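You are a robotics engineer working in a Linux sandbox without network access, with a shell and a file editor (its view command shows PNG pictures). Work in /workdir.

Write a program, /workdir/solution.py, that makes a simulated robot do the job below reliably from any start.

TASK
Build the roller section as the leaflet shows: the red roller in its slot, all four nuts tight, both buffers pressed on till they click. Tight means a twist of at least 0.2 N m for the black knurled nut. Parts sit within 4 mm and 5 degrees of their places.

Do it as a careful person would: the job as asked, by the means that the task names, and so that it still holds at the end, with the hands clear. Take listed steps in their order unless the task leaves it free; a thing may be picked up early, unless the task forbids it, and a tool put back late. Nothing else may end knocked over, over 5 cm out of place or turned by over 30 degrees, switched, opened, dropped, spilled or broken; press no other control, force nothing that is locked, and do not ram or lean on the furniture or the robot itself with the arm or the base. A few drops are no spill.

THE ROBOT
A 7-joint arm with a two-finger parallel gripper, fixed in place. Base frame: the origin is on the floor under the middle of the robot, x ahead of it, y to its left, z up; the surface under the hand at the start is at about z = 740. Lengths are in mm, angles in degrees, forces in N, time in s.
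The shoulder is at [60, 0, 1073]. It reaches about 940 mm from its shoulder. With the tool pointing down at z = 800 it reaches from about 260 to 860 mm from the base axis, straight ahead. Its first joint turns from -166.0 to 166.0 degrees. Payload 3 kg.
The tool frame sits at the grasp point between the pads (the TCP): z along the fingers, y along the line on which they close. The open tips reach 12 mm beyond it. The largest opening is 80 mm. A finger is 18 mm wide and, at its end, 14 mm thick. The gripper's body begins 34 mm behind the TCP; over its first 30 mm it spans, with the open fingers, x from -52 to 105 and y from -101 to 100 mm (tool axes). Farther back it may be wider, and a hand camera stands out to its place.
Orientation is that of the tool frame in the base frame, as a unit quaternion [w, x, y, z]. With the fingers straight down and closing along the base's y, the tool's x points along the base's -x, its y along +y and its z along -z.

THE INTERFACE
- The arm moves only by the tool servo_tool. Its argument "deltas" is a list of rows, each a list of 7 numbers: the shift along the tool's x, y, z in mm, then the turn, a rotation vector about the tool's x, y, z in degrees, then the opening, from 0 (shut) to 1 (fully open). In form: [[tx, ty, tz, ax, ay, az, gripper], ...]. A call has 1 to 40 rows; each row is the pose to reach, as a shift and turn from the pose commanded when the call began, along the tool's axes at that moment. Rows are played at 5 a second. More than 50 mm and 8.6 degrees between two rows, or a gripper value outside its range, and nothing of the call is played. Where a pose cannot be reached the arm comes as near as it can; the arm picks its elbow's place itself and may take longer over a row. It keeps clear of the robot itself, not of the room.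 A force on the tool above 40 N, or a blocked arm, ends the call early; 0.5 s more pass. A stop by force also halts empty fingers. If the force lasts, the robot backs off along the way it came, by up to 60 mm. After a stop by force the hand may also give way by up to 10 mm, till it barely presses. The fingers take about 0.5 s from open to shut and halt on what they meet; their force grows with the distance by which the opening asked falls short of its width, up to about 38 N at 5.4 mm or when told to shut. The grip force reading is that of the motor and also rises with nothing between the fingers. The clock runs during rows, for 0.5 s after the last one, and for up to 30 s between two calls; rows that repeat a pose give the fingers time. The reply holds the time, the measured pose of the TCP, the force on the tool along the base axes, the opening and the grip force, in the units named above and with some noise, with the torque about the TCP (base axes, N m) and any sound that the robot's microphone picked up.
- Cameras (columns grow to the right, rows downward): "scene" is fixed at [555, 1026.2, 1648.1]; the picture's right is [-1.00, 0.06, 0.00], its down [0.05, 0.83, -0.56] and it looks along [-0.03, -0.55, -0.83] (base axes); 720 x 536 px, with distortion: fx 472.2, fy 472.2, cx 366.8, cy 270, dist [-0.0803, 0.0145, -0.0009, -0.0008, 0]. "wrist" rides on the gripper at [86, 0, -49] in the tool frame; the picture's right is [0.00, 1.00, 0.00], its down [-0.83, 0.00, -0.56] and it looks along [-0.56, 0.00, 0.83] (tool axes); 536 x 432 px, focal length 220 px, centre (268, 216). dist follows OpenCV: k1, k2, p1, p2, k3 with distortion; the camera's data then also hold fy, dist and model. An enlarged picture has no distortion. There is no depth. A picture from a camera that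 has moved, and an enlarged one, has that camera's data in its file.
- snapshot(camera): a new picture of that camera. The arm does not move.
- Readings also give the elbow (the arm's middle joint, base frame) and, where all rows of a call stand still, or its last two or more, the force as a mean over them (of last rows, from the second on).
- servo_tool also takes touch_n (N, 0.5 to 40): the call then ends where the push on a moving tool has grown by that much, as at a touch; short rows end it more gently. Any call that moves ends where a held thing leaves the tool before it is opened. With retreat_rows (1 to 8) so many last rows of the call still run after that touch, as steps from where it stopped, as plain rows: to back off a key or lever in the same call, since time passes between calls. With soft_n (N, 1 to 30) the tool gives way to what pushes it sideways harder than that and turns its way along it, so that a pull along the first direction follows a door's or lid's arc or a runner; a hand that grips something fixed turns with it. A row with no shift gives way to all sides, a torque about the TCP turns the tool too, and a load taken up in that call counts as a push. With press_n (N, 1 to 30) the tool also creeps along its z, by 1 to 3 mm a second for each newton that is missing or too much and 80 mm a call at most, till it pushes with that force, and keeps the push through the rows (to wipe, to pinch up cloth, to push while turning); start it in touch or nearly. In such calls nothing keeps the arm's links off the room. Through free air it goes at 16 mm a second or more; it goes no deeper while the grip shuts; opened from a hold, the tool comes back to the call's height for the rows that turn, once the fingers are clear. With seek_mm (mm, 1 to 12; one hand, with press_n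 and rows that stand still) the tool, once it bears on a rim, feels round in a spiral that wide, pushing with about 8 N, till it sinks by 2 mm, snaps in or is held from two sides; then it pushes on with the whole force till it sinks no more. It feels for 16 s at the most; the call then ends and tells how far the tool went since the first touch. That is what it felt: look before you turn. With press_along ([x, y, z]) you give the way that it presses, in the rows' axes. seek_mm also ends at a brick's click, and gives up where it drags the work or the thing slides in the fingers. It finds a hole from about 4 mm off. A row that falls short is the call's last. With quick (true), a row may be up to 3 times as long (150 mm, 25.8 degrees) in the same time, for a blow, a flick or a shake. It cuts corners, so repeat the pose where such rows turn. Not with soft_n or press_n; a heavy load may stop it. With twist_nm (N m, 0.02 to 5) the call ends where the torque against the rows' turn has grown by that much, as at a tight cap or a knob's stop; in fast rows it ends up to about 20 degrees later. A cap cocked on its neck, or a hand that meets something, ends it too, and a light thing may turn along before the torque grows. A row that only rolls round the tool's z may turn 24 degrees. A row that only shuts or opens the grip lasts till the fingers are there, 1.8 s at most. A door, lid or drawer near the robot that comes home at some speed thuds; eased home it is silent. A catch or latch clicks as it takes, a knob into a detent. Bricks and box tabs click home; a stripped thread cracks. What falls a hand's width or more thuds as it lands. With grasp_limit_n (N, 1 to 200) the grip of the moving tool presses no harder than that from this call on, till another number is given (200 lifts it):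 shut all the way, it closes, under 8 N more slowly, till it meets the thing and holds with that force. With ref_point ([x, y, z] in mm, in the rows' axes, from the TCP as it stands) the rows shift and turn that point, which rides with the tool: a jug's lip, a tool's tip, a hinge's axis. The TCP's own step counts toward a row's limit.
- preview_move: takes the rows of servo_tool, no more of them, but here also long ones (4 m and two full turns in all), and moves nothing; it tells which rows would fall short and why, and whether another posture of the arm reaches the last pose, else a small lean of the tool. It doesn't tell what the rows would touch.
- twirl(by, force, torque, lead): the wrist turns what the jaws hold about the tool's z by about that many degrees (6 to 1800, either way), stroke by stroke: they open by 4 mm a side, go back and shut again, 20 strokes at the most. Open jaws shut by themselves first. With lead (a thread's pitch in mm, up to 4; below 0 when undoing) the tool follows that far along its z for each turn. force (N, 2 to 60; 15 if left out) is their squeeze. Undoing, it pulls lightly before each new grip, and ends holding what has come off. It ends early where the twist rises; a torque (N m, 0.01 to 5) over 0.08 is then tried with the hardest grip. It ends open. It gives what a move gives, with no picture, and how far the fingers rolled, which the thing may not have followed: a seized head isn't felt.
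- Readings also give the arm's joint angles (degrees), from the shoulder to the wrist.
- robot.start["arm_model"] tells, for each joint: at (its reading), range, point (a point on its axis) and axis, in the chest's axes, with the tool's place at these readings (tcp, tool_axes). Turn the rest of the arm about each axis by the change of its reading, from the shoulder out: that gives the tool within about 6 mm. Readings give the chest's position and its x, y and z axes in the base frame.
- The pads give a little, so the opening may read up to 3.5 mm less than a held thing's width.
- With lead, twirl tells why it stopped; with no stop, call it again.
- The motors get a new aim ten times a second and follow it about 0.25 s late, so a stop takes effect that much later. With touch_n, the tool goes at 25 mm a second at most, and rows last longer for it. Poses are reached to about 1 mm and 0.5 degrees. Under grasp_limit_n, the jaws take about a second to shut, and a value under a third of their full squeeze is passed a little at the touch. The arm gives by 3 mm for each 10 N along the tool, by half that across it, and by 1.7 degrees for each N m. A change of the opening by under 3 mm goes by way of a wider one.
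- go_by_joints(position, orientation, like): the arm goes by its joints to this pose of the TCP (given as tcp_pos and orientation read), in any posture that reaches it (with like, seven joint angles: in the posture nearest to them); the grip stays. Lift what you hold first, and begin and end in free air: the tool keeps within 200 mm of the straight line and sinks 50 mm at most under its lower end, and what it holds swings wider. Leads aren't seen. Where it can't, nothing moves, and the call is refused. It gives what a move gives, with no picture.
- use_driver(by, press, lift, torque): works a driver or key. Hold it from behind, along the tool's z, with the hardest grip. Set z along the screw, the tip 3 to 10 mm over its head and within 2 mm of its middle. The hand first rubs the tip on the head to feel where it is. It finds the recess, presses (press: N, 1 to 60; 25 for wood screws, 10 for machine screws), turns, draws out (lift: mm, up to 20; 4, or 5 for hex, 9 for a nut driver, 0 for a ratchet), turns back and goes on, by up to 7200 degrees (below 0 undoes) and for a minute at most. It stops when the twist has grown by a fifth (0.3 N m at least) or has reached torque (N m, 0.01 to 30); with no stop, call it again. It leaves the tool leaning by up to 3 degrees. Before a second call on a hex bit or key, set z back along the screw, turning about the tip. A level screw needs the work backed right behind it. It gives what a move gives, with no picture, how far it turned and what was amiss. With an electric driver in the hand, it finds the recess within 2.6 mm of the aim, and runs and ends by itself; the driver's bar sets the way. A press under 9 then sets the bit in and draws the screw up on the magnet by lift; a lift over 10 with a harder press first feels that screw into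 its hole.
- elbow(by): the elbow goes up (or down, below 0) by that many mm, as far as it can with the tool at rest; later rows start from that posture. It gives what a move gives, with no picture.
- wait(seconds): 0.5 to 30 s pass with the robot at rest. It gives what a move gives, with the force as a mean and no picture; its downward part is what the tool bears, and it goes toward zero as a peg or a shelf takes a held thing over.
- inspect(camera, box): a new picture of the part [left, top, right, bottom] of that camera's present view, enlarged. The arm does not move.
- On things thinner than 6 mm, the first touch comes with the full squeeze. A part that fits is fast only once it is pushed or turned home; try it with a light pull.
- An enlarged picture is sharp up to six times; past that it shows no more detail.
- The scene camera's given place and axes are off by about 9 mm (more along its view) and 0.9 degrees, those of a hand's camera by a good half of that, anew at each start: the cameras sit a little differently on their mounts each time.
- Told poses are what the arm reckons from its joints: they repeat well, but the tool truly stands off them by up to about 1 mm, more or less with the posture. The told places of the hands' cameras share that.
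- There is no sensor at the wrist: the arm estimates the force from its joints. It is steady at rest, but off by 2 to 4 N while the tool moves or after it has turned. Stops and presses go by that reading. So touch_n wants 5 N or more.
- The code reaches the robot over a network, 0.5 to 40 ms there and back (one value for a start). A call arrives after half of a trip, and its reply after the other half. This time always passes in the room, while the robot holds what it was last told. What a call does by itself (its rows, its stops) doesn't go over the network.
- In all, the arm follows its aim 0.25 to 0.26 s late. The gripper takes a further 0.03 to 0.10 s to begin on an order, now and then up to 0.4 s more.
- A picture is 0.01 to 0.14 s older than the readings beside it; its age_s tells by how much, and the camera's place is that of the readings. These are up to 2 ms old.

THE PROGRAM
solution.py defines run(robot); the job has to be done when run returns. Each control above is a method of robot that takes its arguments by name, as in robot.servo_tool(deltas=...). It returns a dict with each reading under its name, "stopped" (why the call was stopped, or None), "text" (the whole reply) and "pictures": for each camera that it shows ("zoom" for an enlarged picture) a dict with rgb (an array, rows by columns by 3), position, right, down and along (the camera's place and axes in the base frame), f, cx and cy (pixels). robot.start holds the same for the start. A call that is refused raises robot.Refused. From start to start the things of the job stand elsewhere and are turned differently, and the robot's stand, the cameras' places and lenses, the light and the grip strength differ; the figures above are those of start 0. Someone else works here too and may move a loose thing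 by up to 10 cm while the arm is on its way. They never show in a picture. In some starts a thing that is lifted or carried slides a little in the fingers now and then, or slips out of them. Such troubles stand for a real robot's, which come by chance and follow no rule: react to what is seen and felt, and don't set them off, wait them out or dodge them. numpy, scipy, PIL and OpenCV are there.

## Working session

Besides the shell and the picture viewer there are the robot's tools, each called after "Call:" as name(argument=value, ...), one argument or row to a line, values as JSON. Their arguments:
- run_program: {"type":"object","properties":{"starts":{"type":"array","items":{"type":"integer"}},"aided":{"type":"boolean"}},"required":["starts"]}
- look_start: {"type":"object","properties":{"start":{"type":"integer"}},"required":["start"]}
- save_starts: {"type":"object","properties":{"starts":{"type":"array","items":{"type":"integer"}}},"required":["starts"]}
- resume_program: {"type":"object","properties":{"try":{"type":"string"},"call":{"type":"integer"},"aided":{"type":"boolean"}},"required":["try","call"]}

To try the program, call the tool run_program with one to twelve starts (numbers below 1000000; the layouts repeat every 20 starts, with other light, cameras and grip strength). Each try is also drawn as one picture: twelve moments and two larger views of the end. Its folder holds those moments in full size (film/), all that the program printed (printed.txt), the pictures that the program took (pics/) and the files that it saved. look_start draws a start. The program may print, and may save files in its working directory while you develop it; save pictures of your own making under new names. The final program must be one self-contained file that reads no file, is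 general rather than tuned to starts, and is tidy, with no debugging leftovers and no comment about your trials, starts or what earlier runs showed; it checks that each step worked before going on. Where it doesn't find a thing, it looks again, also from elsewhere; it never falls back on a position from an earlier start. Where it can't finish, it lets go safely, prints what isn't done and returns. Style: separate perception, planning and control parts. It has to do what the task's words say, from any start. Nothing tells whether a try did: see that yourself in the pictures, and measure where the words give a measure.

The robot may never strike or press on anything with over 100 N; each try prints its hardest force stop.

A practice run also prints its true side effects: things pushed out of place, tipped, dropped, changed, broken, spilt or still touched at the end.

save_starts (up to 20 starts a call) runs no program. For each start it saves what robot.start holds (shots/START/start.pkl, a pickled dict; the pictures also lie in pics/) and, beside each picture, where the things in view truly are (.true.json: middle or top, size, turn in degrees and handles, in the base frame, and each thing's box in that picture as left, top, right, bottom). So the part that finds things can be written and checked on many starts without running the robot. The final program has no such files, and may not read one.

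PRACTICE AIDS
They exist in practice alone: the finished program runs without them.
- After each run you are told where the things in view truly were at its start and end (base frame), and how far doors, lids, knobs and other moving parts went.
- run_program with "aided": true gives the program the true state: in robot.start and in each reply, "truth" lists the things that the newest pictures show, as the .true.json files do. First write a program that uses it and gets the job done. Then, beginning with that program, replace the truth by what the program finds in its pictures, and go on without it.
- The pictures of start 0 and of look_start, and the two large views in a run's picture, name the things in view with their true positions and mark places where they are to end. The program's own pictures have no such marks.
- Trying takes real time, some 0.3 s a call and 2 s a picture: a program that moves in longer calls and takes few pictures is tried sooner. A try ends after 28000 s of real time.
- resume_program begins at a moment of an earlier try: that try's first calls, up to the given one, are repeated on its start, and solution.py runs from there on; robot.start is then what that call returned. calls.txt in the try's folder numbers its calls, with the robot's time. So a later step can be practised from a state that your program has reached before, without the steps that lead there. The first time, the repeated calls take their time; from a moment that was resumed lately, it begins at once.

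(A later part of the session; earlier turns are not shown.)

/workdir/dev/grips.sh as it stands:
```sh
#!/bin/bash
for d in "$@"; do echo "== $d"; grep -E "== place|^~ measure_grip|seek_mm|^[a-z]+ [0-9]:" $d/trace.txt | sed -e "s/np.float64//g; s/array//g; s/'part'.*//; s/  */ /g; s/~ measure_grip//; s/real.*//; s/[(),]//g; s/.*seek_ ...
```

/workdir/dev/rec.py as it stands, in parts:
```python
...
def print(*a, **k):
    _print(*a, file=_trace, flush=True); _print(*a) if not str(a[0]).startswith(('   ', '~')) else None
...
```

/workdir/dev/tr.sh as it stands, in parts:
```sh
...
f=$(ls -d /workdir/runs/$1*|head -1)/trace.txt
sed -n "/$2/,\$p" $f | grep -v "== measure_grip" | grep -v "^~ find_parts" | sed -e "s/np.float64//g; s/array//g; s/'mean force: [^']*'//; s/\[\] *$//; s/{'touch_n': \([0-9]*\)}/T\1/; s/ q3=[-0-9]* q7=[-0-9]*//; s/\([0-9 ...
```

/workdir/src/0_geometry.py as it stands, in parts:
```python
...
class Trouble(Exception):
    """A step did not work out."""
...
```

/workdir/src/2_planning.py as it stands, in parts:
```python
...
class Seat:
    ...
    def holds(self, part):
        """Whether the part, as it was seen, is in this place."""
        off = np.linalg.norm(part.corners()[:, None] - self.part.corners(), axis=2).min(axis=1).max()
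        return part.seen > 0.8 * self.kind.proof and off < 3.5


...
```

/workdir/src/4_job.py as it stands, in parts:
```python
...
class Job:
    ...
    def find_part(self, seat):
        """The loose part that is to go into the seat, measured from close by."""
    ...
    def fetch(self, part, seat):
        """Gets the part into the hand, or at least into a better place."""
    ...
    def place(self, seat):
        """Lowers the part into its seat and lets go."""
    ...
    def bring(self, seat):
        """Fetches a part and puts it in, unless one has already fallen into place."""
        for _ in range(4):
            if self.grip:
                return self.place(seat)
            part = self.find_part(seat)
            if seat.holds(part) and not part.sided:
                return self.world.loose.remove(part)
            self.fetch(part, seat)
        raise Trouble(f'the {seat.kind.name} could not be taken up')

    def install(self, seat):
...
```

```bash
cd /workdir; sed -n 415,676p runs/052_start143/trace.txt | sed -e "s/np.float64//g; s/array//g; s/'mean force: [^']*'//; s/\[\] *$//; s/ q3=[-0-9]*//; s/p=\[[^]]*, \([0-9.]*\)\]/z=\1/; s/  */ /g" | cut -c1-130
```

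```text
~ == tighten nut 2 real 597
 #383 servo n=13 z=863.9 F=[-2.1, -1.5, -0.9] M=-0.13 w=35.5 q7=-141 t=635.4 
 #384 elbow n=0 {'by': 6.148461523630203} z=863.8 F=[-2.6, 1.5, 0.5] M=-0.23 w=35.5 q7=-142 t=636.2 
~ locate nut (([ 0.44, -0.07, 3.03]), ([-0.97, -2.1 , -0. ]), (0.91))
 #386 servo n=7 z=831.9 F=[-2.9, -1.9, 0.5] M=-0.03 w=32.3 q7=-142 t=638.2 
 #387 servo n=8 {'touch_n': 7} z=818.4 F=[0.9, 2.9, -0.7] M=-0.03 w=32.3 q7=-142 t=640.4 
 #388 servo n=3 {'grasp_limit_n': 30} z=818.5 F=[0.1, 2.7, 0.3] M=-0.07 w=25.0 q7=-142 t=641.5 
 #389 servo n=7 {'twist_nm': 1.0} z=818.0 F=[2.3, -1.8, 2.7] M=0.28 w=25.0 q7=9 t=643.4 
 #390 servo n=9 z=818.2 F=[1.5, -1.1, -1.1] M=-0.09 w=31.9 q7=-142 t=646.0 
 #391 servo n=3 {'grasp_limit_n': 30} z=818.2 F=[1.5, -0.3, -1.6] M=0.11 w=25.4 q7=-142 t=647.1 
 #392 servo n=7 {'twist_nm': 1.0} z=817.6 F=[-3.2, 0.2, 2.8] M=-0.02 w=25.4 q7=8 t=649.0 
 #393 servo n=9 z=817.3 F=[-0.7, -1.3, 1.4] M=-0.05 w=31.5 q7=-143 t=651.6 
 #394 servo n=3 {'grasp_limit_n': 30} z=817.8 F=[-0.4, -1.3, 2.1] M=-0.16 w=25.0 q7=-142 t=652.7 
 #395 servo n=7 {'twist_nm': 1.0} z=817.2 F=[-3.8, 0.3, 1.8] M=0.31 w=25.0 q7=9 t=654.6 
 #396 servo n=9 z=817.2 F=[0.3, 1.5, -3.5] M=0.02 w=31.9 q7=-143 t=657.2 
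 #397 servo n=3 {'grasp_limit_n': 30} z=817.6 F=[2.7, 0.7, -2.2] M=0.06 w=25.2 q7=-142 t=658.3 
 #398 servo n=7 {'twist_nm': 1.0} z=817.2 F=[1.4, -2.0, 4.2] M=0.03 w=25.2 q7=10 t=660.2 
 #399 servo n=9 z=817.4 F=[1.2, -2.3, 1.7] M=-0.12 w=32.3 q7=-142 t=662.8 
 #400 servo n=3 {'grasp_limit_n': 30} z=817.1 F=[0.1, -5.9, 4.6] M=-0.08 w=25.0 q7=-142 t=663.9 
 #401 servo n=7 {'twist_nm': 1.0} z=816.6 F=[1.5, 1.9, 3.5] M=0.21 w=24.8 q7=9 t=665.8 
 #402 servo n=9 z=815.6 F=[-1.0, 0.1, 0.7] M=0.07 w=31.7 q7=-141 t=668.4 
 #403 servo n=3 {'grasp_limit_n': 30} z=815.8 F=[-0.4, -3.6, 1.0] M=-0.07 w=25.4 q7=-141 t=669.5 
 #404 servo n=7 {'twist_nm': 1.0} z=815.3 F=[3.7, 4.0, 1.8] M=0.26 w=25.4 q7=9 t=671.4 
 #405 servo n=9 z=815.7 F=[2.5, 4.1, -2.2] M=0.12 w=32.3 q7=-142 t=674.0 
 #406 servo n=3 {'grasp_limit_n': 30} z=815.4 F=[1.7, 3.0, 1.4] M=0.11 w=25.4 q7=-142 t=675.2 
 #407 servo n=7 {'twist_nm': 1.0} z=814.9 F=[-1.2, -1.8, 2.6] M=0.22 w=25.4 q7=9 t=677.2 
 #408 servo n=9 z=815.4 F=[-1.2, -0.3, 0.7] M=-0.1 w=32.3 q7=-142 t=679.7 
 #409 servo n=3 {'grasp_limit_n': 30} z=814.8 F=[-3.0, -4.8, 2.6] M=0.04 w=25.2 q7=-142 t=681.3 
 #410 servo n=7 {'twist_nm': 1.0} z=814.4 F=[0.5, 0.8, 2.9] M=0.15 w=25.0 q7=9 t=683.2 
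 #411 servo n=9 z=814.7 F=[-2.4, -0.1, -0.4] M=-0.07 w=31.9 q7=-142 t=685.7 
 #412 servo n=3 {'grasp_limit_n': 30} z=814.5 F=[-1.9, -1.4, 1.4] M=0.1 w=25.4 q7=-142 t=686.9 
 #413 servo n=7 {'twist_nm': 1.0} z=814.1 F=[1.5, 1.3, 4.5] M=0.17 w=25.4 q7=9 t=688.8 
 #414 servo n=9 z=813.2 F=[1.8, -1.3, -0.7] M=-0.18 w=31.5 q7=-142 t=691.7 
 #415 servo n=3 {'grasp_limit_n': 30} z=813.6 F=[2.6, -1.0, 2.1] M=-0.12 w=25.0 q7=-141 t=692.9 
 #416 servo n=7 {'twist_nm': 1.0} z=813.3 F=[-0.4, 0.8, 4.5] M=0.2 w=25.0 q7=9 t=694.8 
 #417 servo n=9 z=813.1 F=[0.4, 2.3, 1.3] M=-0.01 w=31.9 q7=-142 t=697.5 
 #418 servo n=3 {'grasp_limit_n': 30} z=812.8 F=[0.5, 1.5, 2.8] M=0.06 w=25.4 q7=-142 t=698.6 
 #419 servo n=7 {'twist_nm': 1.0} z=812.2 F=[-4.2, -1.3, 1.0] M=0.17 w=25.4 q7=9 t=700.5 
 #420 servo n=9 z=812.2 F=[-1.1, -2.2, -0.3] M=-0.03 w=32.5 q7=-142 t=703.1 
 #421 servo n=3 {'grasp_limit_n': 30} z=812.5 F=[-1.8, -1.5, -1.0] M=-0.07 w=25.2 q7=-142 t=704.2 
 #422 servo n=7 {'twist_nm': 1.0} z=811.9 F=[-1.7, -2.0, 3.9] M=0.2 w=25.0 q7=9 t=706.1 
 #423 servo n=9 z=812.1 F=[-0.3, -0.2, -1.5] M=0.06 w=31.9 q7=-143 t=708.8 
 #424 servo n=3 {'grasp_limit_n': 30} z=812.2 F=[-0.5, 0.2, 0.6] M=0.15 w=25.4 q7=-142 t=709.9 
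 #425 servo n=7 {'twist_nm': 1.0} z=811.4 F=[-0.6, -2.4, 4.1] M=0.27 w=25.4 q7=8 t=711.8 
 #426 servo n=9 z=811.3 F=[-0.7, -2.0, 0.0] M=-0.14 w=32.5 q7=-142 t=714.4 
 #427 servo n=3 {'grasp_limit_n': 30} z=811.3 F=[-0.8, 0.4, 0.9] M=-0.18 w=25.2 q7=-142 t=715.5 
 #428 servo n=7 {'twist_nm': 1.0} z=811.4 F=[-3.1, 3.6, 2.2] M=0.49 w=25.2 q7=8 t=718.2 
 #429 servo n=9 z=811.5 F=[-1.6, 2.9, 0.4] M=-0.01 w=32.1 q7=-142 t=720.8 
 #430 servo n=3 {'grasp_limit_n': 30} z=811.5 F=[-1.2, 5.3, -1.2] M=0.16 w=25.6 q7=-141 t=721.9 
 #431 servo n=1 z=811.4 F=[-1.0, 0.2, 0.9] M=0.22 w=25.4 q7=-139 t=722.6 
 #432 servo n=1 z=811.5 F=[-1.5, 2.5, 0.5] M=0.11 w=25.4 q7=-137 t=723.4 
 #433 servo n=1 z=811.5 F=[-3.7, 2.1, 2.1] M=0.05 w=25.2 q7=-134 t=724.1 
 #434 servo n=1 z=811.5 F=[-2.0, 1.5, 2.0] M=0.08 w=25.2 q7=-131 t=724.8 
 #435 servo n=1 z=811.5 F=[-1.3, 1.8, 2.4] M=0.27 w=25.2 q7=-129 t=725.5 
 #436 servo n=1 z=811.5 F=[-1.0, 4.3, 1.5] M=0.37 w=25.2 q7=-126 t=726.3 
 #437 servo n=1 z=811.5 F=[-0.2, 6.8, -0.5] M=0.32 w=25.2 q7=-124 t=727.0 
 #438 servo n=1 z=811.5 F=[-2.3, 6.0, -1.9] M=0.2 w=25.4 q7=-121 t=727.8 
 #439 servo n=1 z=811.5 F=[-2.5, 3.8, -0.7] M=0.28 w=25.4 q7=-118 t=728.5 
 #440 servo n=1 z=811.5 F=[-3.1, 6.9, -0.2] M=0.16 w=25.6 q7=-115 t=729.2 
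 #441 servo n=1 z=811.5 F=[-1.0, 6.5, -0.1] M=0.2 w=25.4 q7=-112 t=730.0 
 #442 servo n=1 z=811.5 F=[-1.5, 6.8, 0.0] M=0.13 w=25.4 q7=-110 t=730.7 
 #443 servo n=1 z=811.5 F=[0.2, 5.8, 0.2] M=-0.02 w=25.2 q7=-107 t=731.4 
 #444 servo n=1 z=811.5 F=[-0.2, 4.6, 0.6] M=-0.02 w=25.2 q7=-104 t=732.1 
 #445 servo n=1 z=811.5 F=[2.1, 5.4, -1.1] M=0.27 w=25.2 q7=-101 t=732.9 
 #446 servo n=1 z=811.5 F=[0.5, 0.7, -0.8] M=0.33 w=25.2 q7=-99 t=733.6 
 #447 servo n=1 z=811.5 F=[1.3, 0.5, -1.1] M=0.39 w=25.2 q7=-96 t=734.3 
 #448 servo n=1 z=811.5 F=[-1.9, -0.3, -0.6] M=0.27 w=25.4 q7=-93 t=735.1 
 #449 servo n=1 z=811.6 F=[-1.7, 1.6, -0.9] M=0.19 w=25.4 q7=-90 t=735.8 
 #450 servo n=8 z=811.4 F=[-1.1, 3.2, 1.0] M=0.06 w=25.4 q7=-56 t=737.9 
 #451 servo n=7 z=810.9 F=[2.2, 0.8, -0.1] M=0.0 w=32.3 q7=-142 t=739.9 
 #452 servo n=3 {'grasp_limit_n': 30} z=810.9 F=[0.6, 2.0, 0.9] M=0.18 w=25.6 q7=-142 t=741.0 
 #453 servo n=7 {'twist_nm': 1.0} z=811.2 F=[-4.2, 1.2, 1.6] M=0.32 w=25.2 q7=9 t=742.9 
 #454 servo n=9 z=811.9 F=[0.0, -1.1, -2.5] M=-0.04 w=32.1 q7=-141 t=745.5 
 #455 servo n=3 {'grasp_limit_n': 30} z=811.8 F=[-0.3, -0.5, -1.4] M=0.07 w=25.2 q7=-141 t=746.6 
 #456 servo n=1 z=811.9 F=[-0.8, -0.5, 0.9] M=0.14 w=25.2 q7=-139 t=747.3 
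 #457 servo n=1 z=811.9 F=[-0.1, 1.2, 2.7] M=0.09 w=25.2 q7=-136 t=748.1 
 #458 servo n=1 z=811.9 F=[-1.2, 0.7, 2.2] M=0.13 w=25.2 q7=-134 t=748.8 
 #459 servo n=1 z=811.9 F=[-0.2, 0.3, 1.2] M=0.01 w=25.0 q7=-131 t=749.5 
 #460 servo n=1 z=811.9 F=[-0.4, -1.1, 3.1] M=0.06 w=24.8 q7=-128 t=750.2 
 #461 servo n=1 z=811.9 F=[-0.8, -0.9, 1.6] M=0.22 w=24.8 q7=-126 t=751.0 
 #462 servo n=1 z=811.9 F=[-0.8, -1.8, 1.4] M=0.45 w=25.0 q7=-123 t=751.7 
 #463 servo n=1 z=811.9 F=[-0.4, -1.2, 0.9] M=0.17 w=25.0 q7=-121 t=752.5 
 #464 servo n=1 z=811.9 F=[1.1, 0.1, 1.0] M=0.3 w=25.2 q7=-118 t=753.2 
 #465 servo n=1 z=811.9 F=[0.8, -1.1, 1.8] M=0.07 w=25.2 q7=-115 t=753.9 
 #466 servo n=8 z=812.1 F=[0.6, -1.5, 2.1] M=0.19 w=25.2 q7=-79 t=756.0 
 #467 servo n=5 z=811.9 F=[-0.7, 0.1, -0.8] M=0.02 w=32.1 q7=-142 t=757.6 
 #468 servo n=3 {'grasp_limit_n': 30} z=811.1 F=[-0.1, 1.1, -0.8] M=0.18 w=25.4 q7=-142 t=758.9 
 #469 servo n=1 z=811.1 F=[-0.7, -0.4, -0.5] M=0.04 w=25.6 q7=-139 t=759.6 
 #470 servo n=1 z=811.1 F=[0.2, 1.8, 0.2] M=-0.04 w=25.4 q7=-136 t=760.4 
 #471 servo n=1 z=811.1 F=[-2.0, 2.0, -0.8] M=0.03 w=25.4 q7=-133 t=761.1 
 #472 servo n=1 z=811.1 F=[-0.8, 2.1, -1.9] M=0.12 w=25.2 q7=-131 t=761.8 
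 #473 servo n=1 z=811.1 F=[-0.4, 0.8, -1.1] M=0.07 w=25.2 q7=-128 t=762.6 
 #474 servo n=1 z=811.1 F=[0.2, -0.4, -0.6] M=0.23 w=25.2 q7=-125 t=763.3 
 #475 servo n=1 z=811.1 F=[0.9, 2.0, 0.0] M=0.3 w=25.2 q7=-123 t=764.0 
 #476 servo n=1 z=811.1 F=[0.0, 0.7, -2.0] M=0.27 w=25.2 q7=-120 t=764.9 
 #477 servo n=1 z=811.0 F=[-0.6, 0.8, -0.9] M=0.13 w=25.4 q7=-117 t=765.6 
 #478 servo n=1 z=811.0 F=[0.6, 0.7, -2.1] M=0.19 w=25.4 q7=-114 t=766.3 
 #479 servo n=1 z=811.0 F=[-0.1, -0.8, -2.9] M=0.05 w=25.6 q7=-113 t=767.1 
 #480 servo n=1 z=811.0 F=[-0.6, -0.1, -1.6] M=0.19 w=25.4 q7=-110 t=767.8 
 #481 servo n=1 z=811.0 F=[0.5, 2.1, -2.6] M=0.18 w=25.4 q7=-107 t=768.6 
 #482 servo n=1 z=811.0 F=[-1.5, 1.6, -1.5] M=0.17 w=25.2 q7=-104 t=769.4 
 #483 servo n=1 z=811.0 F=[-2.7, 1.3, -0.8] M=-0.02 w=25.2 q7=-101 t=770.1 
 #484 servo n=1 z=811.1 F=[-1.0, -0.7, -0.3] M=0.07 w=25.2 q7=-99 t=770.8 
 #485 servo n=1 z=811.1 F=[-2.9, -2.9, 1.5] M=0.36 w=25.2 q7=-96 t=771.5 
 #486 servo n=1 z=810.9 F=[-1.2, 0.8, -1.4] M=0.26 w=25.2 q7=-93 t=772.3 
 #487 servo n=1 z=810.9 F=[-2.5, -2.1, 0.1] M=0.22 w=25.4 q7=-90 t=773.0 
 #488 servo n=8 z=810.9 F=[0.2, -1.3, 1.1] M=0.1 w=25.4 q7=-55 t=775.1 
 #489 servo n=7 z=811.1 F=[-0.4, -1.8, -0.5] M=0.01 w=31.5 q7=-141 t=777.3 
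 #490 servo n=3 {'grasp_limit_n': 30} z=810.9 F=[-1.3, -1.6, -0.6] M=0.02 w=25.4 q7=-141 t=778.6 
 #491 servo n=7 {'twist_nm': 1.0} z=810.9 F=[1.3, 1.5, 2.5] M=0.49 w=25.0 q7=9 t=781.1 
 #492 servo n=9 z=810.5 F=[-1.5, 1.8, 0.0] M=0.22 w=31.9 q7=-142 t=783.7 
 #493 servo n=3 {'grasp_limit_n': 30} z=811.2 F=[-1.5, 2.7, 1.2] M=0.34 w=25.4 q7=-142 t=784.8 
 #494 servo n=1 z=811.2 F=[-1.0, 2.8, 1.3] M=0.36 w=25.6 q7=-139 t=785.5 
 #495 servo n=1 z=811.2 F=[-1.9, 1.1, 0.3] M=0.24 w=25.4 q7=-136 t=786.3 
 #496 servo n=1 z=811.1 F=[-0.7, 0.5, 0.8] M=0.27 w=25.4 q7=-134 t=787.0 
 #497 servo n=1 z=811.1 F=[-0.1, 0.8, 0.5] M=0.19 w=25.2 q7=-131 t=787.7 
 #498 servo n=1 z=811.1 F=[0.4, 0.1, 0.8] M=0.11 w=25.2 q7=-128 t=788.5 
 #499 servo n=1 z=811.1 F=[-1.6, -1.5, 2.3] M=0.09 w=25.2 q7=-125 t=789.2 
 #500 servo n=1 z=811.1 F=[-0.7, -0.7, 3.6] M=0.26 w=25.2 q7=-123 t=789.9 
 #501 servo n=1 z=811.1 F=[-1.3, 2.2, 1.5] M=0.3 w=25.2 q7=-120 t=790.7 
 #502 servo n=1 z=811.1 F=[-0.8, 3.0, 0.8] M=0.41 w=25.2 q7=-118 t=791.4 
 #503 servo n=1 z=811.1 F=[-0.4, 3.6, 1.6] M=0.36 w=25.4 q7=-115 t=792.1 
 #504 servo n=1 z=811.2 F=[0.2, 3.9, -0.8] M=0.31 w=25.4 q7=-112 t=792.9 
 #505 servo n=1 z=811.2 F=[0.4, 1.5, 0.6] M=0.29 w=25.4 q7=-109 t=793.6 
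 #506 servo n=1 z=811.2 F=[-0.5, -0.3, 2.2] M=0.25 w=25.4 q7=-106 t=794.3 
 #507 servo n=1 z=811.2 F=[0.0, -0.6, 2.1] M=0.13 w=25.2 q7=-104 t=795.1 
 #508 servo n=1 z=811.2 F=[1.0, 0.0, 0.8] M=0.13 w=25.2 q7=-101 t=795.8 
 #509 servo n=1 z=811.2 F=[0.3, 0.7, 0.8] M=0.18 w=25.2 q7=-98 t=796.5 
 #510 servo n=1 z=811.2 F=[1.4, 1.1, 1.4] M=0.41 w=25.2 q7=-96 t=797.2 
 #511 servo n=1 z=811.2 F=[0.6, 2.6, 1.1] M=0.4 w=25.2 q7=-93 t=798.0 
 #512 servo n=1 z=811.2 F=[1.3, 2.7, 0.2] M=0.33 w=25.2 q7=-90 t=798.7 
 #513 servo n=8 z=811.3 F=[-0.1, -1.2, 0.6] M=0.21 w=25.6 q7=-56 t=800.9 
 #514 servo n=7 z=811.8 F=[-1.1, 2.0, 2.2] M=0.12 w=31.5 q7=-142 t=802.9 
 #515 servo n=3 {'grasp_limit_n': 30} z=811.9 F=[-0.6, 2.8, 1.3] M=0.2 w=25.2 q7=-142 t=804.1 
 #516 servo n=7 {'twist_nm': 1.0} z=812.1 F=[1.0, -0.1, 4.4] M=0.35 w=24.8 q7=9 t=806.1 
 #517 servo n=9 z=811.4 F=[2.5, 1.2, -1.4] M=-0.01 w=31.7 q7=-141 t=808.6 
 #518 servo n=3 {'grasp_limit_n': 30} z=811.3 F=[1.4, 1.3, -1.4] M=-0.13 w=25.4 q7=-141 t=809.8 
 #519 servo n=1 z=811.3 F=[0.3, -1.4, -2.3] M=0.13 w=25.4 q7=-139 t=810.5 
 #520 servo n=1 z=811.3 F=[1.2, 0.0, -2.0] M=0.05 w=25.6 q7=-136 t=811.2 
 #521 servo n=1 z=811.3 F=[0.2, 0.3, -0.3] M=0.17 w=25.4 q7=-134 t=812.0 
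 #522 servo n=1 z=811.3 F=[0.5, -2.5, -1.6] M=0.01 w=25.4 q7=-131 t=812.7 
 #523 servo n=1 z=811.3 F=[0.9, -2.6, 0.0] M=-0.04 w=25.2 q7=-128 t=813.4 
 #524 servo n=1 z=811.3 F=[0.0, -1.2, -2.0] M=-0.05 w=25.2 q7=-126 t=814.1 
 #525 servo n=1 z=811.3 F=[0.5, -1.5, -1.1] M=0.0 w=25.0 q7=-123 t=814.9 
 #526 servo n=1 z=811.2 F=[-0.6, -2.1, -0.6] M=0.24 w=25.2 q7=-120 t=815.6 
 #527 servo n=1 z=811.2 F=[0.2, -0.9, -1.2] M=0.23 w=25.2 q7=-118 t=816.4 
 #528 servo n=1 z=811.2 F=[0.7, -0.2, -2.2] M=0.21 w=25.4 q7=-115 t=817.1 
 #529 servo n=1 z=811.2 F=[0.7, 1.8, -2.0] M=0.22 w=25.4 q7=-112 t=817.8 
 #530 servo n=8 z=811.3 F=[2.8, 0.3, 0.2] M=-0.02 w=25.4 q7=-76 t=819.9 
 #531 servo n=6 z=811.4 F=[1.0, -1.4, 0.0] M=-0.03 w=32.3 q7=-142 t=821.9 
 #532 servo n=3 {'grasp_limit_n': 30} z=811.4 F=[-1.4, 1.4, -0.2] M=0.07 w=25.4 q7=-142 t=823.0 
 #533 servo n=1 z=811.4 F=[-0.5, 0.6, -0.5] M=0.25 w=25.4 q7=-139 t=823.7 
 #534 servo n=1 z=811.4 F=[-0.1, -1.2, -0.3] M=0.19 w=25.6 q7=-136 t=824.5 
 #535 servo n=1 z=811.4 F=[0.5, -1.8, 0.9] M=0.21 w=25.4 q7=-134 t=825.2 
 #536 servo n=1 z=811.4 F=[0.3, -0.2, 0.0] M=0.04 w=25.4 q7=-131 t=825.9 
 #537 servo n=1 z=811.3 F=[0.0, -0.9, -1.7] M=-0.01 w=25.2 q7=-128 t=826.7 
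 #538 servo n=1 z=811.3 F=[0.7, -0.1, -0.1] M=0.11 w=25.2 q7=-125 t=827.4 
 #539 servo n=1 z=811.3 F=[0.8, -2.4, -0.6] M=0.14 w=25.0 q7=-123 t=828.1 
 #540 servo n=1 z=811.3 F=[0.5, -1.7, -1.1] M=0.26 w=25.2 q7=-121 t=828.9 
 #541 servo n=1 z=811.3 F=[0.6, 0.2, -0.7] M=0.22 w=25.2 q7=-118 t=829.6 
 #542 servo n=1 z=811.3 F=[2.5, -1.0, -0.2] M=0.14 w=25.4 q7=-115 t=830.3 
 #543 servo n=1 z=811.3 F=[0.6, -2.7, 0.7] M=0.17 w=25.4 q7=-113 t=831.1 
 #544 servo n=8 z=811.3 F=[0.6, 0.0, -0.2] M=0.09 w=25.4 q7=-77 t=833.2 
 #545 servo n=6 z=811.0 F=[2.0, -1.3, 0.2] M=0.05 w=32.3 q7=-142 t=835.5 
 #546 servo n=10 z=871.3 F=[0.9, 0.8, -1.1] M=-0.31 w=32.3 q7=-142 t=838.1 
nut 2: nut 2 did not come tight
~ == recover nut 2 real 802
 #547 servo n=3 {'grasp_limit_n': 200} z=871.4 F=[1.2, 0.9, -0.8] M=-0.26 w=32.3 q7=-142 t=839.2 
~ == tighten nut 2 real 802
 #548 servo n=3 z=862.9 F=[0.6, -0.3, -0.8] M=0.15 w=32.3 q7=-142 t=840.4 
~ locate nut (([-0.07, -0.26, -4.14]), ([ 0.44, 2.57, -0. ]), (0.97))
 #550 servo n=7 z=832.1 F=[0.0, 0.2, -0.1] M=0.12 w=32.3 q7=-142 t=842.4 
 #551 servo n=10 {'touch_n': 7} z=813.0 F=[1.2, 0.2, 1.5] M=0.11 w=32.3 q7=-141 t=844.9 
 #552 servo n=3 {'grasp_limit_n': 200} z=813.0 F=[1.7, 1.8, 0.7] M=0.17 w=25.0 q7=-141 t=846.2 
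 #553 servo n=11 {'touch_n': 7} z=813.0 F=[-0.4, 1.2, 0.3] M=0.0 w=25.0 q7=-141 t=847.9 ["stopped in row 6: the force on the tool 
 #554 servo n=2 {'touch_n': 7} z=813.0 F=[-1.2, -0.7, 0.6] M=0.05 w=25.0 q7=-141 t=848.9 
 #555 servo n=3 {'grasp_limit_n': 200} z=813.0 F=[-0.9, 0.3, -0.3] M=0.11 w=31.9 q7=-141 t=850.0 
 #556 servo n=3 {'grasp_limit_n': 30} z=812.9 F=[1.7, 3.7, -0.8] M=0.05 w=25.2 q7=-142 t=851.1 
 #557 servo n=7 {'twist_nm': 1.0} z=812.7 F=[-4.2, 1.2, 2.6] M=0.1 w=25.0 q7=10 t=853.0 
 #558 servo n=9 z=812.8 F=[1.0, 0.1, -0.5] M=-0.21 w=31.7 q7=-142 t=855.7 
 #559 servo n=3 {'grasp_limit_n': 30} z=812.5 F=[-2.4, -0.4, -0.4] M=-0.03 w=25.2 q7=-142 t=856.9 
 #560 servo n=7 {'twist_nm': 1.0} z=812.1 F=[-2.6, -0.5, 5.4] M=0.08 w=25.0 q7=10 t=858.8 
 #561 servo n=9 z=811.9 F=[1.3, 0.9, 2.1] M=0.0 w=31.7 q7=-141 t=861.5 
 #562 servo n=3 {'grasp_limit_n': 30} z=811.8 F=[0.7, 1.1, 4.2] M=0.04 w=25.2 q7=-141 t=862.6 
 #563 servo n=7 {'twist_nm': 1.0} z=812.1 F=[-0.6, 0.1, 4.0] M=0.27 w=25.0 q7=10 t=864.5 
 #564 servo n=9 z=811.2 F=[-4.1, 0.5, -1.3] M=0.06 w=31.9 q7=-141 t=867.1 
 #565 servo n=3 {'grasp_limit_n': 30} z=811.1 F=[-2.4, 1.6, -2.0] M=0.21 w=25.4 q7=-141 t=868.2 
 #566 servo n=7 {'twist_nm': 1.0} z=811.1 F=[1.9, -1.9, 4.9] M=0.18 w=25.2 q7=10 t=870.1 
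 #567 servo n=9 z=811.2 F=[1.1, -0.9, 0.4] M=0.12 w=32.1 q7=-142 t=872.7 
 #568 servo n=3 {'grasp_limit_n': 30} z=811.3 F=[-0.9, -1.6, -1.1] M=-0.07 w=25.4 q7=-142 t=873.8 
 #569 servo n=1 z=811.3 F=[1.7, -3.5, 1.1] M=0.22 w=25.4 q7=-139 t=874.5 
 #570 servo n=1 z=811.3 F=[2.0, -2.9, -0.5] M=0.2 w=25.4 q7=-136 t=875.3 
 #571 servo n=1 z=811.3 F=[2.8, -3.0, 0.2] M=0.11 w=25.4 q7=-133 t=876.0 
 #572 servo n=1 z=811.3 F=[2.7, -4.0, 0.8] M=0.13 w=25.4 q7=-131 t=876.7 
 #573 servo n=1 z=811.3 F=[0.7, -2.2, 0.9] M=0.07 w=25.2 q7=-128 t=877.5 
 #574 servo n=1 z=811.3 F=[-0.1, -4.1, 1.7] M=-0.07 w=25.2 q7=-125 t=878.2 
 #575 servo n=1 z=811.2 F=[0.9, -2.8, 0.0] M=0.07 w=25.2 q7=-122 t=878.9 
 #576 servo n=1 z=811.2 F=[1.9, -2.3, 0.1] M=0.23 w=25.2 q7=-120 t=879.7 
 #577 servo n=1 z=811.2 F=[0.3, -3.1, 1.1] M=0.32 w=25.2 q7=-117 t=880.4 
 #578 servo n=1 z=811.2 F=[2.5, -1.5, 1.3] M=0.17 w=25.4 q7=-114 t=881.1 
 #579 servo n=1 z=811.2 F=[2.2, -3.3, 1.2] M=0.21 w=25.4 q7=-112 t=881.9 
 #580 servo n=1 z=811.2 F=[0.9, -2.4, 1.9] M=0.12 w=25.4 q7=-109 t=882.6 
 #581 servo n=1 z=811.2 F=[0.5, -2.5, 1.1] M=0.12 w=25.4 q7=-106 t=883.3 
 #582 servo n=1 z=811.2 F=[1.2, -0.8, 0.7] M=0.15 w=25.4 q7=-103 t=884.0 
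 #583 servo n=1 z=811.2 F=[2.2, 0.5, 0.7] M=0.06 w=25.2 q7=-100 t=884.8 
 #584 servo n=1 z=811.2 F=[1.7, 0.5, 2.1] M=-0.06 w=25.2 q7=-98 t=885.5 
 #585 servo n=1 z=811.2 F=[2.8, -2.3, 2.3] M=0.09 w=25.0 q7=-95 t=886.2 
 #586 servo n=1 z=811.2 F=[2.5, -4.0, 3.9] M=0.27 w=25.0 q7=-93 t=887.0 
 #587 servo n=1 z=811.2 F=[1.2, -2.4, 1.8] M=0.43 w=25.2 q7=-90 t=887.7 
 #588 servo n=8 z=811.1 F=[-1.3, -2.5, 3.5] M=0.26 w=25.6 q7=-55 t=889.8 
 #589 servo n=7 z=810.5 F=[0.9, -1.6, 1.1] M=-0.01 w=31.5 q7=-141 t=892.1 
 #590 servo n=3 {'grasp_limit_n': 30} z=810.6 F=[2.2, -2.7, -0.2] M=0.03 w=25.4 q7=-141 t=894.0 
 #591 servo n=7 {'twist_nm': 1.0} z=812.6 F=[-1.5, 0.4, 4.9] M=-0.15 w=25.0 q7=10 t=896.7 
 #592 servo n=10 z=811.8 F=[0.0, -0.8, 2.7] M=-0.12 w=31.9 q7=-141 t=899.2 
 #593 servo n=3 {'grasp_limit_n': 30} z=811.4 F=[2.5, 1.0, 4.3] M=-0.08 w=25.4 q7=-141 t=900.3 
 #594 servo n=1 z=811.4 F=[-0.4, 0.7, 3.6] M=0.11 w=25.4 q7=-138 t=901.0 
 #595 servo n=1 z=811.1 F=[1.9, 0.1, 3.8] M=0.21 w=25.4 q7=-136 t=901.8 
 #596 servo n=1 z=811.0 F=[0.1, 0.5, 4.9] M=0.02 w=25.4 q7=-134 t=902.6 
 #597 servo n=1 z=810.9 F=[-1.4, 0.5, 4.0] M=0.03 w=25.4 q7=-130 t=903.4 
 #598 servo n=1 z=810.7 F=[-2.1, 0.8, 5.3] M=-0.1 w=25.2 q7=-128 t=904.1 
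 #599 servo n=1 z=810.6 F=[-0.9, 0.3, 5.1] M=-0.04 w=25.2 q7=-125 t=904.8 
 #600 servo n=1 z=810.7 F=[-0.4, -0.3, 4.8] M=0.11 w=25.0 q7=-122 t=905.5 
 #601 servo n=1 z=810.6 F=[-1.1, -0.9, 4.8] M=0.13 w=25.2 q7=-120 t=906.3 
 #602 servo n=1 z=810.5 F=[-1.3, -0.6, 3.1] M=0.31 w=25.2 q7=-117 t=907.0 
 #603 servo n=1 z=810.5 F=[-1.4, -0.3, 1.6] M=0.24 w=25.2 q7=-114 t=907.7 
 #604 servo n=1 z=810.5 F=[-1.2, -1.8, 3.3] M=0.16 w=25.4 q7=-112 t=908.5 
 #605 servo n=1 z=810.5 F=[0.2, 1.4, 2.3] M=0.08 w=25.4 q7=-109 t=909.2 
 #606 servo n=8 z=810.5 F=[-1.2, -0.3, 0.3] M=0.01 w=25.2 q7=-73 t=911.3 
 #607 servo n=6 z=810.7 F=[-1.3, -0.8, 1.9] M=-0.11 w=32.3 q7=-141 t=913.3 
 #608 servo n=3 {'grasp_limit_n': 30} z=809.8 F=[0.8, 1.3, -2.5] M=-0.09 w=25.4 q7=-141 t=915.2 
 #609 servo n=1 z=810.0 F=[-0.9, -1.4, -3.3] M=0.07 w=25.4 q7=-138 t=915.9 
 #610 servo n=1 z=810.2 F=[-0.6, 0.3, -2.8] M=0.05 w=25.4 q7=-135 t=916.6 
 #611 servo n=1 z=810.5 F=[0.0, -0.5, -2.9] M=0.08 w=25.4 q7=-133 t=917.4 
 #612 servo n=1 z=810.6 F=[0.3, 0.1, -0.7] M=0.03 w=25.4 q7=-130 t=918.1 
 #613 servo n=1 z=810.7 F=[0.2, -0.4, 1.3] M=-0.13 w=25.2 q7=-127 t=918.8 
 #614 servo n=1 z=810.9 F=[-0.8, 0.3, 0.0] M=-0.15 w=25.2 q7=-124 t=919.5 
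 #615 servo n=1 z=811.0 F=[-1.7, 0.4, 0.5] M=0.05 w=25.0 q7=-122 t=920.3 
 #616 servo n=1 z=811.0 F=[-1.2, 1.9, 0.1] M=0.1 w=25.0 q7=-119 t=921.0 
 #617 servo n=1 z=811.1 F=[-1.1, -1.2, 0.3] M=0.15 w=25.2 q7=-116 t=921.8 
 #618 servo n=1 z=811.2 F=[0.0, -0.9, -0.3] M=0.14 w=25.2 q7=-114 t=922.5 
 #619 servo n=1 z=811.4 F=[0.4, 0.6, 0.3] M=0.13 w=25.4 q7=-111 t=923.2 
 #620 servo n=1 z=811.4 F=[1.0, 1.4, 0.0] M=-0.07 w=25.4 q7=-108 t=924.1 
 #621 servo n=8 z=811.4 F=[-1.4, -2.1, 1.0] M=-0.01 w=25.2 q7=-73 t=926.2 
 #622 servo n=6 z=810.7 F=[-0.3, 0.9, 1.2] M=-0.14 w=32.3 q7=-141 t=928.7 
 #623 servo n=3 {'grasp_limit_n': 30} z=810.7 F=[0.3, 1.2, 1.4] M=0.03 w=25.2 q7=-141 t=929.9 
 #624 servo n=1 z=810.7 F=[0.4, 0.5, 2.1] M=0.23 w=25.4 q7=-139 t=930.6 
 #625 servo n=1 z=810.7 F=[-0.7, -0.6, 1.1] M=0.19 w=25.6 q7=-136 t=931.3 
 #626 servo n=1 z=810.7 F=[0.7, 0.0, -0.6] M=0.09 w=25.4 q7=-133 t=932.1 
 #627 servo n=1 z=810.7 F=[0.3, -0.5, 0.4] M=-0.03 w=25.4 q7=-130 t=932.8 
 #628 servo n=1 z=810.7 F=[1.6, -1.2, 0.0] M=-0.03 w=25.4 q7=-127 t=933.5 
 #629 servo n=1 z=810.7 F=[0.5, -1.0, 0.6] M=-0.22 w=25.2 q7=-124 t=934.2 
 #630 servo n=1 z=810.7 F=[0.8, -0.2, 0.1] M=0.05 w=25.0 q7=-122 t=935.0 
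 #631 servo n=1 z=810.7 F=[0.0, -1.1, 0.1] M=0.05 w=25.0 q7=-119 t=935.7 
 #632 servo n=1 z=810.7 F=[-0.8, 0.6, 1.5] M=0.2 w=25.2 q7=-117 t=936.5 
 #633 servo n=1 z=810.7 F=[0.0, -0.7, 0.4] M=0.11 w=25.2 q7=-114 t=937.2 
 #634 servo n=1 z=810.7 F=[0.9, -0.1, 0.9] M=0.03 w=25.4 q7=-111 t=937.9 
 #635 servo n=1 z=810.7 F=[0.1, -2.8, 0.1] M=0.21 w=25.4 q7=-108 t=938.6 
 #636 servo n=8 z=810.8 F=[-3.7, -0.2, 1.8] M=-0.04 w=25.2 q7=-74 t=940.8 
 #637 servo n=6 z=811.8 F=[-1.4, -0.6, 0.5] M=-0.16 w=32.3 q7=-141 t=942.9 
 #638 servo n=10 z=871.6 F=[0.7, 0.5, -2.0] M=-0.3 w=32.3 q7=-142 t=945.5 
~ locate nut (([ 0.38, -0.5 , 0.2 ]), ([-0.16, -0. , 0. ]), (0.97))
~ state 639
```

```bash
cd /workdir; ls dev
```

```text
C.pkl
c1.py
c2.py
c3.py
c4.py
c5.py
c6.py
cal.py
d1.py
d2.py
d3.py
d4.py
d5.py
d6.py
drop.py
dropat.py
e1.py
e2.py
ed.py
f1.py
f2.py
flip.py
fp.py
fp0.py
grips.sh
h1.py
lib0.py
lie.py
load.py
m1.py
m2.py
m3.py
m4.py
m5.py
mk.sh
mkdrop.sh
mont.py
nutmap.py
nutmap2.py
nuts.py
p1.py
p2.py
p3.py
p4.py
p5.py
p6.py
p7.py
rec.py
slips.py
t1.py
tr.sh
v.py
wind.py
x_nut.py
```

```bash
cd /workdir; f=runs/052_start142/trace.txt; n=$(grep -n "nut 4: the part slipped" $f | cut -d: -f1); sed -n "$n,\$p" $f | grep -v "^   #" | cut -c1-200 | head -70
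```

```text
nut 4: the part slipped out of the fingers
~ == recover nut 4 real 811
~ state 582
~ == find_part nut 4 real 812
~ == survey  real 812
~ find_leaflet (array([404.44, 286.11, 740.67]), np.float64(133.41244498249873)) (1.1s)
~ find_parts  (0.0s)
~ find_parts  (0.0s)
~ find_parts  (0.0s)
~ find_parts 
~     nut [329.75 594.2  751.  ] x[-0.71  0.71  0.04] z[-0.04 -0.09  0.99] seen 1.00 (1.5s)
~ find_parts 
~     buffer [304.24 749.4  768.34] x[-0.71  0.71 -0.  ] z[0. 0. 1.] seen 1.00
~     buffer [253.92 695.89 768.3 ] x[-0.71  0.71 -0.01] z[-0.01  0.    1.  ] seen 0.95 (1.5s)
~ measure nut [329.26 593.83 750.19] x[-0.71  0.71 -0.  ] z[-0.  0.  1.] seen 0.84 (0.4s)
~ plan_pick None (1.3s)
~ == slide_out  real 835
~ state 598
~ == find_part nut 4 real 840
~ measure nut [326.75 591.65 749.37] x[-0.71  0.71 -0.  ] z[ 0. -0.  1.] seen 0.86 (0.0s)
~ plan_pick None (1.1s)
~ == slide_out  real 846
~ state 608
~ == find_part nut 4 real 853
~ measure nut [326.85 591.87 748.98] x[-0.71  0.71  0.  ] z[ 0. -0.  1.] seen 0.87 (0.0s)
~ plan_pick None (1.3s)
~ == slide_out  real 860
~ state 617
~ == find_part nut 4 real 865
~ measure nut [325.34 590.49 748.7 ] x[-0.7   0.71 -0.05] z[-0.07  0.    1.  ] seen 0.90 (0.0s)
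~ plan_pick tool [321.03 587.15 761.59] yaw/lean (np.float64(225.4766843826397), array([ 14.04, -18.1 ,   0.  ])) open 33.0 w 26 (1.2s)
~ last look [ 0.44 -0.45  1.56]
nut 4: the nut could not be taken up
~ == recover nut 4 real 880
~ == place nut 4 real 884
~ == measure_grip  real 890
~ measure_grip (array([ 0.65, -0.23, 14.98]), array([ -0.68, -18.07,  -0.12]), 'part', array([395.93, 538.09, 818.57]))
~ == measure_grip  real 892
~ measure_grip (array([ 0.64, -0.34, 14.85]), array([ -0.98, -17.31,  -0.19]), 'part', array([395.78, 537.96, 819.66]))
~ == tighten nut 4 real 897
~ locate nut (array([-0.31,  0.12,  3.56]), array([-1.56, -0.98,  0.  ]), np.float64(1.0))
~ locate nut (array([ 0.01, -0.39,  0.32]), array([-0.72,  0.32, -0.  ]), np.float64(1.0))
~ state 717
~ == find_part buffer 1 real 1004
~ measure buffer [303.26 749.11 767.08] x[-0.71  0.71  0.  ] z[ 0. -0.  1.] seen 0.98 (0.0s)
~ plan_pick tool [303.26 749.11 783.08] yaw/lean (np.float64(314.9497820120321), array([ 0.,  0., -0.])) open 40.0 w 24 (0.0s)
~ last look [ 0.32 -0.25  0.74]
~ == place buffer 1 real 1011
~ == measure_grip  real 1016
~ measure_grip (array([-0.48, -0.19, 15.59]), array([ 0.27,  0.33, -0.01]), 'part', array([421.92, 602.96, 836.31]))
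~ == press_home buffer 1 real 1021
~ locate buffer (array([ 0.11, -0.09, -2.49]), array([ 0.36, -1.51, -0.  ]), np.float64(1.0))
~ locate buffer (array([ 0.3 ,  0.15, -0.41]), array([ 0.35, -1.34,  0.  ]), np.float64(0.99))
~ state 743
~ == find_part buffer 2 real 1026
~ measure buffer [253.91 694.99 768.23] x[-0.71  0.71  0.  ] z[ 0. -0.  1.] seen 0.99 (0.0s)
~ plan_pick tool [253.91 694.99 784.23] yaw/lean (np.float64(314.9495415400661), array([ 0.,  0., -0.])) open 40.0 w 24 (0.1s)
~ last look [ 0.08 -0.    0.27]
~ == place buffer 2 real 1033
~ == measure_grip  real 1038
~ measure_grip (array([-0.3 , -0.06, 16.59]), array([-0.01,  0.66,  0.02]), 'part', array([395.34, 575.77, 835.01]))
~ == press_home buffer 2 real 1045
~ locate buffer (array([-0.07,  0.38, -2.76]), array([ 0.47, -1.5 , -0.  ]), np.float64(1.0))
~ locate buffer (array([ 0.27,  0.24, -0.24]), array([ 0.41, -1.28,  0.  ]), np.float64(1.0))
The roller section is built.
real time 1052.8615016937256
```

```bash
cd /workdir; f=runs/052_start156/trace.txt; n=$(grep -n "nut 4: the part slipped" $f | cut -d: -f1); sed -n "$((n-8)),\$p" $f | grep -v "^   #" | cut -c1-200 | head -70
```

```text
~ last look [-0.09 -0.04 -0.36]
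~ == place nut 4 real 949
nut 4: the part slipped out of the fingers
~ == recover nut 4 real 951
~ == tighten nut 4 real 953
~ locate nut (array([ -0.09,  -0.51, -10.13]), array([-0.32, -0.25, -0.  ]), np.float64(0.25))
nut 4: nut 4 is not on its post
~ == recover nut 4 real 956
~ state 619
~ == find_part nut 4 real 957
~ == survey  real 957
~ find_leaflet (array([409.91, 288.78, 739.44]), np.float64(134.99462109990307)) (1.1s)
~ find_parts  (0.0s)
~ find_parts  (0.0s)
~ find_parts  (0.0s)
~ find_parts 
~     nut [364.59 594.56 745.77] x[-0.7   0.71  0.07] z[ 0.06 -0.04  1.  ] seen 0.95 (1.4s)
~ find_parts 
~     buffer [283.11 749.42 767.49] x[-0.71  0.71  0.04] z[-0.01 -0.07  1.  ] seen 1.00
~     buffer [261.44 689.23 767.58] x[-0.71  0.71  0.01] z[-0.02 -0.03  1.  ] seen 0.94 (1.5s)
~ measure nut [363.35 595.78 743.06] x[-0.71  0.71 -0.  ] z[-0. -0.  1.] seen 0.96 (0.0s)
~ plan_pick None (1.3s)
nut 4: the hand has no room to take the nut
~ == recover nut 4 real 981
~ state 633
~ == find_part nut 4 real 983
~ == survey  real 983
~ find_leaflet (array([408.22, 287.48, 740.  ]), np.float64(134.96079237312796)) (1.1s)
~ find_parts  (0.0s)
~ find_parts  (0.0s)
~ find_parts  (0.0s)
~ find_parts 
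~     nut [364.43 595.87 746.93] x[-0.7   0.7   0.12] z[ 0.11 -0.07  0.99] seen 0.89 (1.3s)
~ find_parts 
~     buffer [261.27 689.39 767.59] x[-0.71  0.71  0.01] z[ 0.01 -0.    1.  ] seen 1.00
~     buffer [282.92 749.94 766.9 ] x[-0.71  0.71  0.02] z[ 0.02 -0.01  1.  ] seen 0.99 (1.4s)
~ measure nut [363.49 595.55 743.52] x[-0.71  0.71 -0.  ] z[-0. -0.  1.] seen 0.96 (0.0s)
~ plan_pick None (1.3s)
~ == slide_out  real 1003
~ state 651
~ == find_part nut 4 real 1013
~ measure nut [337.31 567.36 744.04] x[ 1. -0.  0.] z[-0.  0.  1.] seen 1.00 (0.0s)
~ plan_pick tool [335.21 566.15 757.83] yaw/lean (np.float64(210.0), array([ 5.  , -8.66,  0.  ])) open 33.0 w 26 (0.6s)
~ last look [0.24 0.05 0.69]
~ == place nut 4 real 1023
~ == measure_grip  real 1027
~ measure_grip (array([ 0.23, -0.12, 14.13]), array([  0.21, -10.38,   0.04]), 'part', array([395.53, 538.  , 820.03]))
~ == tighten nut 4 real 1031
~ locate nut (array([ 0.37, -0.11,  2.27]), array([-1.23, -0.77, -0.  ]), np.float64(1.0))
~ locate nut (array([-0.13, -0.89, -0.03]), array([-0.43,  0.32, -0.  ]), np.float64(0.99))
~ state 757
~ == find_part buffer 1 real 1116
~ measure buffer [283.31 749.57 768.06] x[-0.71  0.71 -0.  ] z[-0.  0.  1.] seen 1.00 (0.0s)
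~ plan_pick tool [283.31 749.57 784.06] yaw/lean (np.float64(314.97808386349766), array([-0., -0.,  0.])) open 40.0 w 24 (0.0s)
~ last look [-0.1   0.1  -0.13]
~ == place buffer 1 real 1122
~ == measure_grip  real 1128
~ measure_grip (array([-0.59, -0.16, 15.67]), array([0.17, 1.38, 0.  ]), 'part', array([421.36, 602.61, 836.05]))
~ == press_home buffer 1 real 1132
~ locate buffer (array([-0.11, -0.01, -4.09]), array([ 0.4 , -1.24,  0.  ]), np.float64(0.99))
~ locate buffer (array([-0.04, -0.12, -0.92]), array([ 0.41, -1.37,  0.  ]), np.float64(1.0))
~ state 783
~ == find_part buffer 2 real 1138
~ measure buffer [261.63 689.32 767.03] x[-0.71  0.71 -0.  ] z[-0.  0.  1.] seen 0.96 (0.0s)
~ plan_pick tool [261.63 689.32 783.03] yaw/lean (np.float64(314.9778757743861), array([-0., -0.,  0.])) open 40.0 w 24 (0.1s)
~ last look [0.06 0.   0.18]
~ == place buffer 2 real 1144
~ == measure_grip  real 1150
~ measure_grip (array([-0.45, -0.11, 15.97]), array([-0.02,  1.64, -0.02]), 'part', array([394.8 , 575.02, 836.23]))
~ == press_home buffer 2 real 1156
```

```bash
cd /workdir; python3 - <<'E'
p='src/4_job.py'; s=open(p).read()
old='''        for _ in range(4):
            if self.grip:
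                return self.place(seat)
            part = self.find_part(seat)
            if seat.holds(part) and not part.sided:
                return self.world.loose.remove(part)
            self.fetch(part, seat)
        raise Trouble(f'the {seat.kind.name} could not be taken up')
'''
new='''        for moves in itertools.count():
            if self.grip:
                return self.place(seat)
            if moves == 4:
                raise Trouble(f'the {seat.kind.name} could not be taken up')
            part = self.find_part(seat)
            if seat.holds(part) and not part.sided:
                return self.world.loose.remove(part)
            self.fetch(part, seat)
'''
assert s.count(old)==1
open(p,'w').write(s.replace(old,new))
E
ls runs/052_start140/pics | head -12
```

```text
000_scene.json
000_scene.png
000_wrist.json
000_wrist.png
002_scene.json
002_scene.png
006_wrist.json
006_wrist.png
008_wrist.json
008_wrist.png
011_wrist.json
011_wrist.png
```

```bash
cd /workdir; ls runs/052_start140/pics | grep png | sed -n 5,10p; python3 - <<'E'
from PIL import Image
import glob
fs=sorted(glob.glob('/workdir/runs/052_start140/pics/*.png'))
z=[f for f in fs if 'zoom' in f][0]
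w=[f for f in fs if 'wrist' in f][1]
a=Image.open(w); b=Image.open(z); print(w,z,a.size,b.size)
a=a.resize((a.width*2,a.height*2),Image.LANCZOS)
im=Image.new('RGB',(a.width+b.width,max(a.height,b.height))); im.paste(a,(0,0)); im.paste(b,(a.width,0)); im.save('/tmp/a.png')
E
```

```text
008_wrist.png
011_wrist.png
013_zoom.png
017_wrist.png
018_zoom.png
022_wrist.png
/workdir/runs/052_start140/pics/006_wrist.png /workdir/runs/052_start140/pics/013_zoom.png (536, 432) (536, 432)
```

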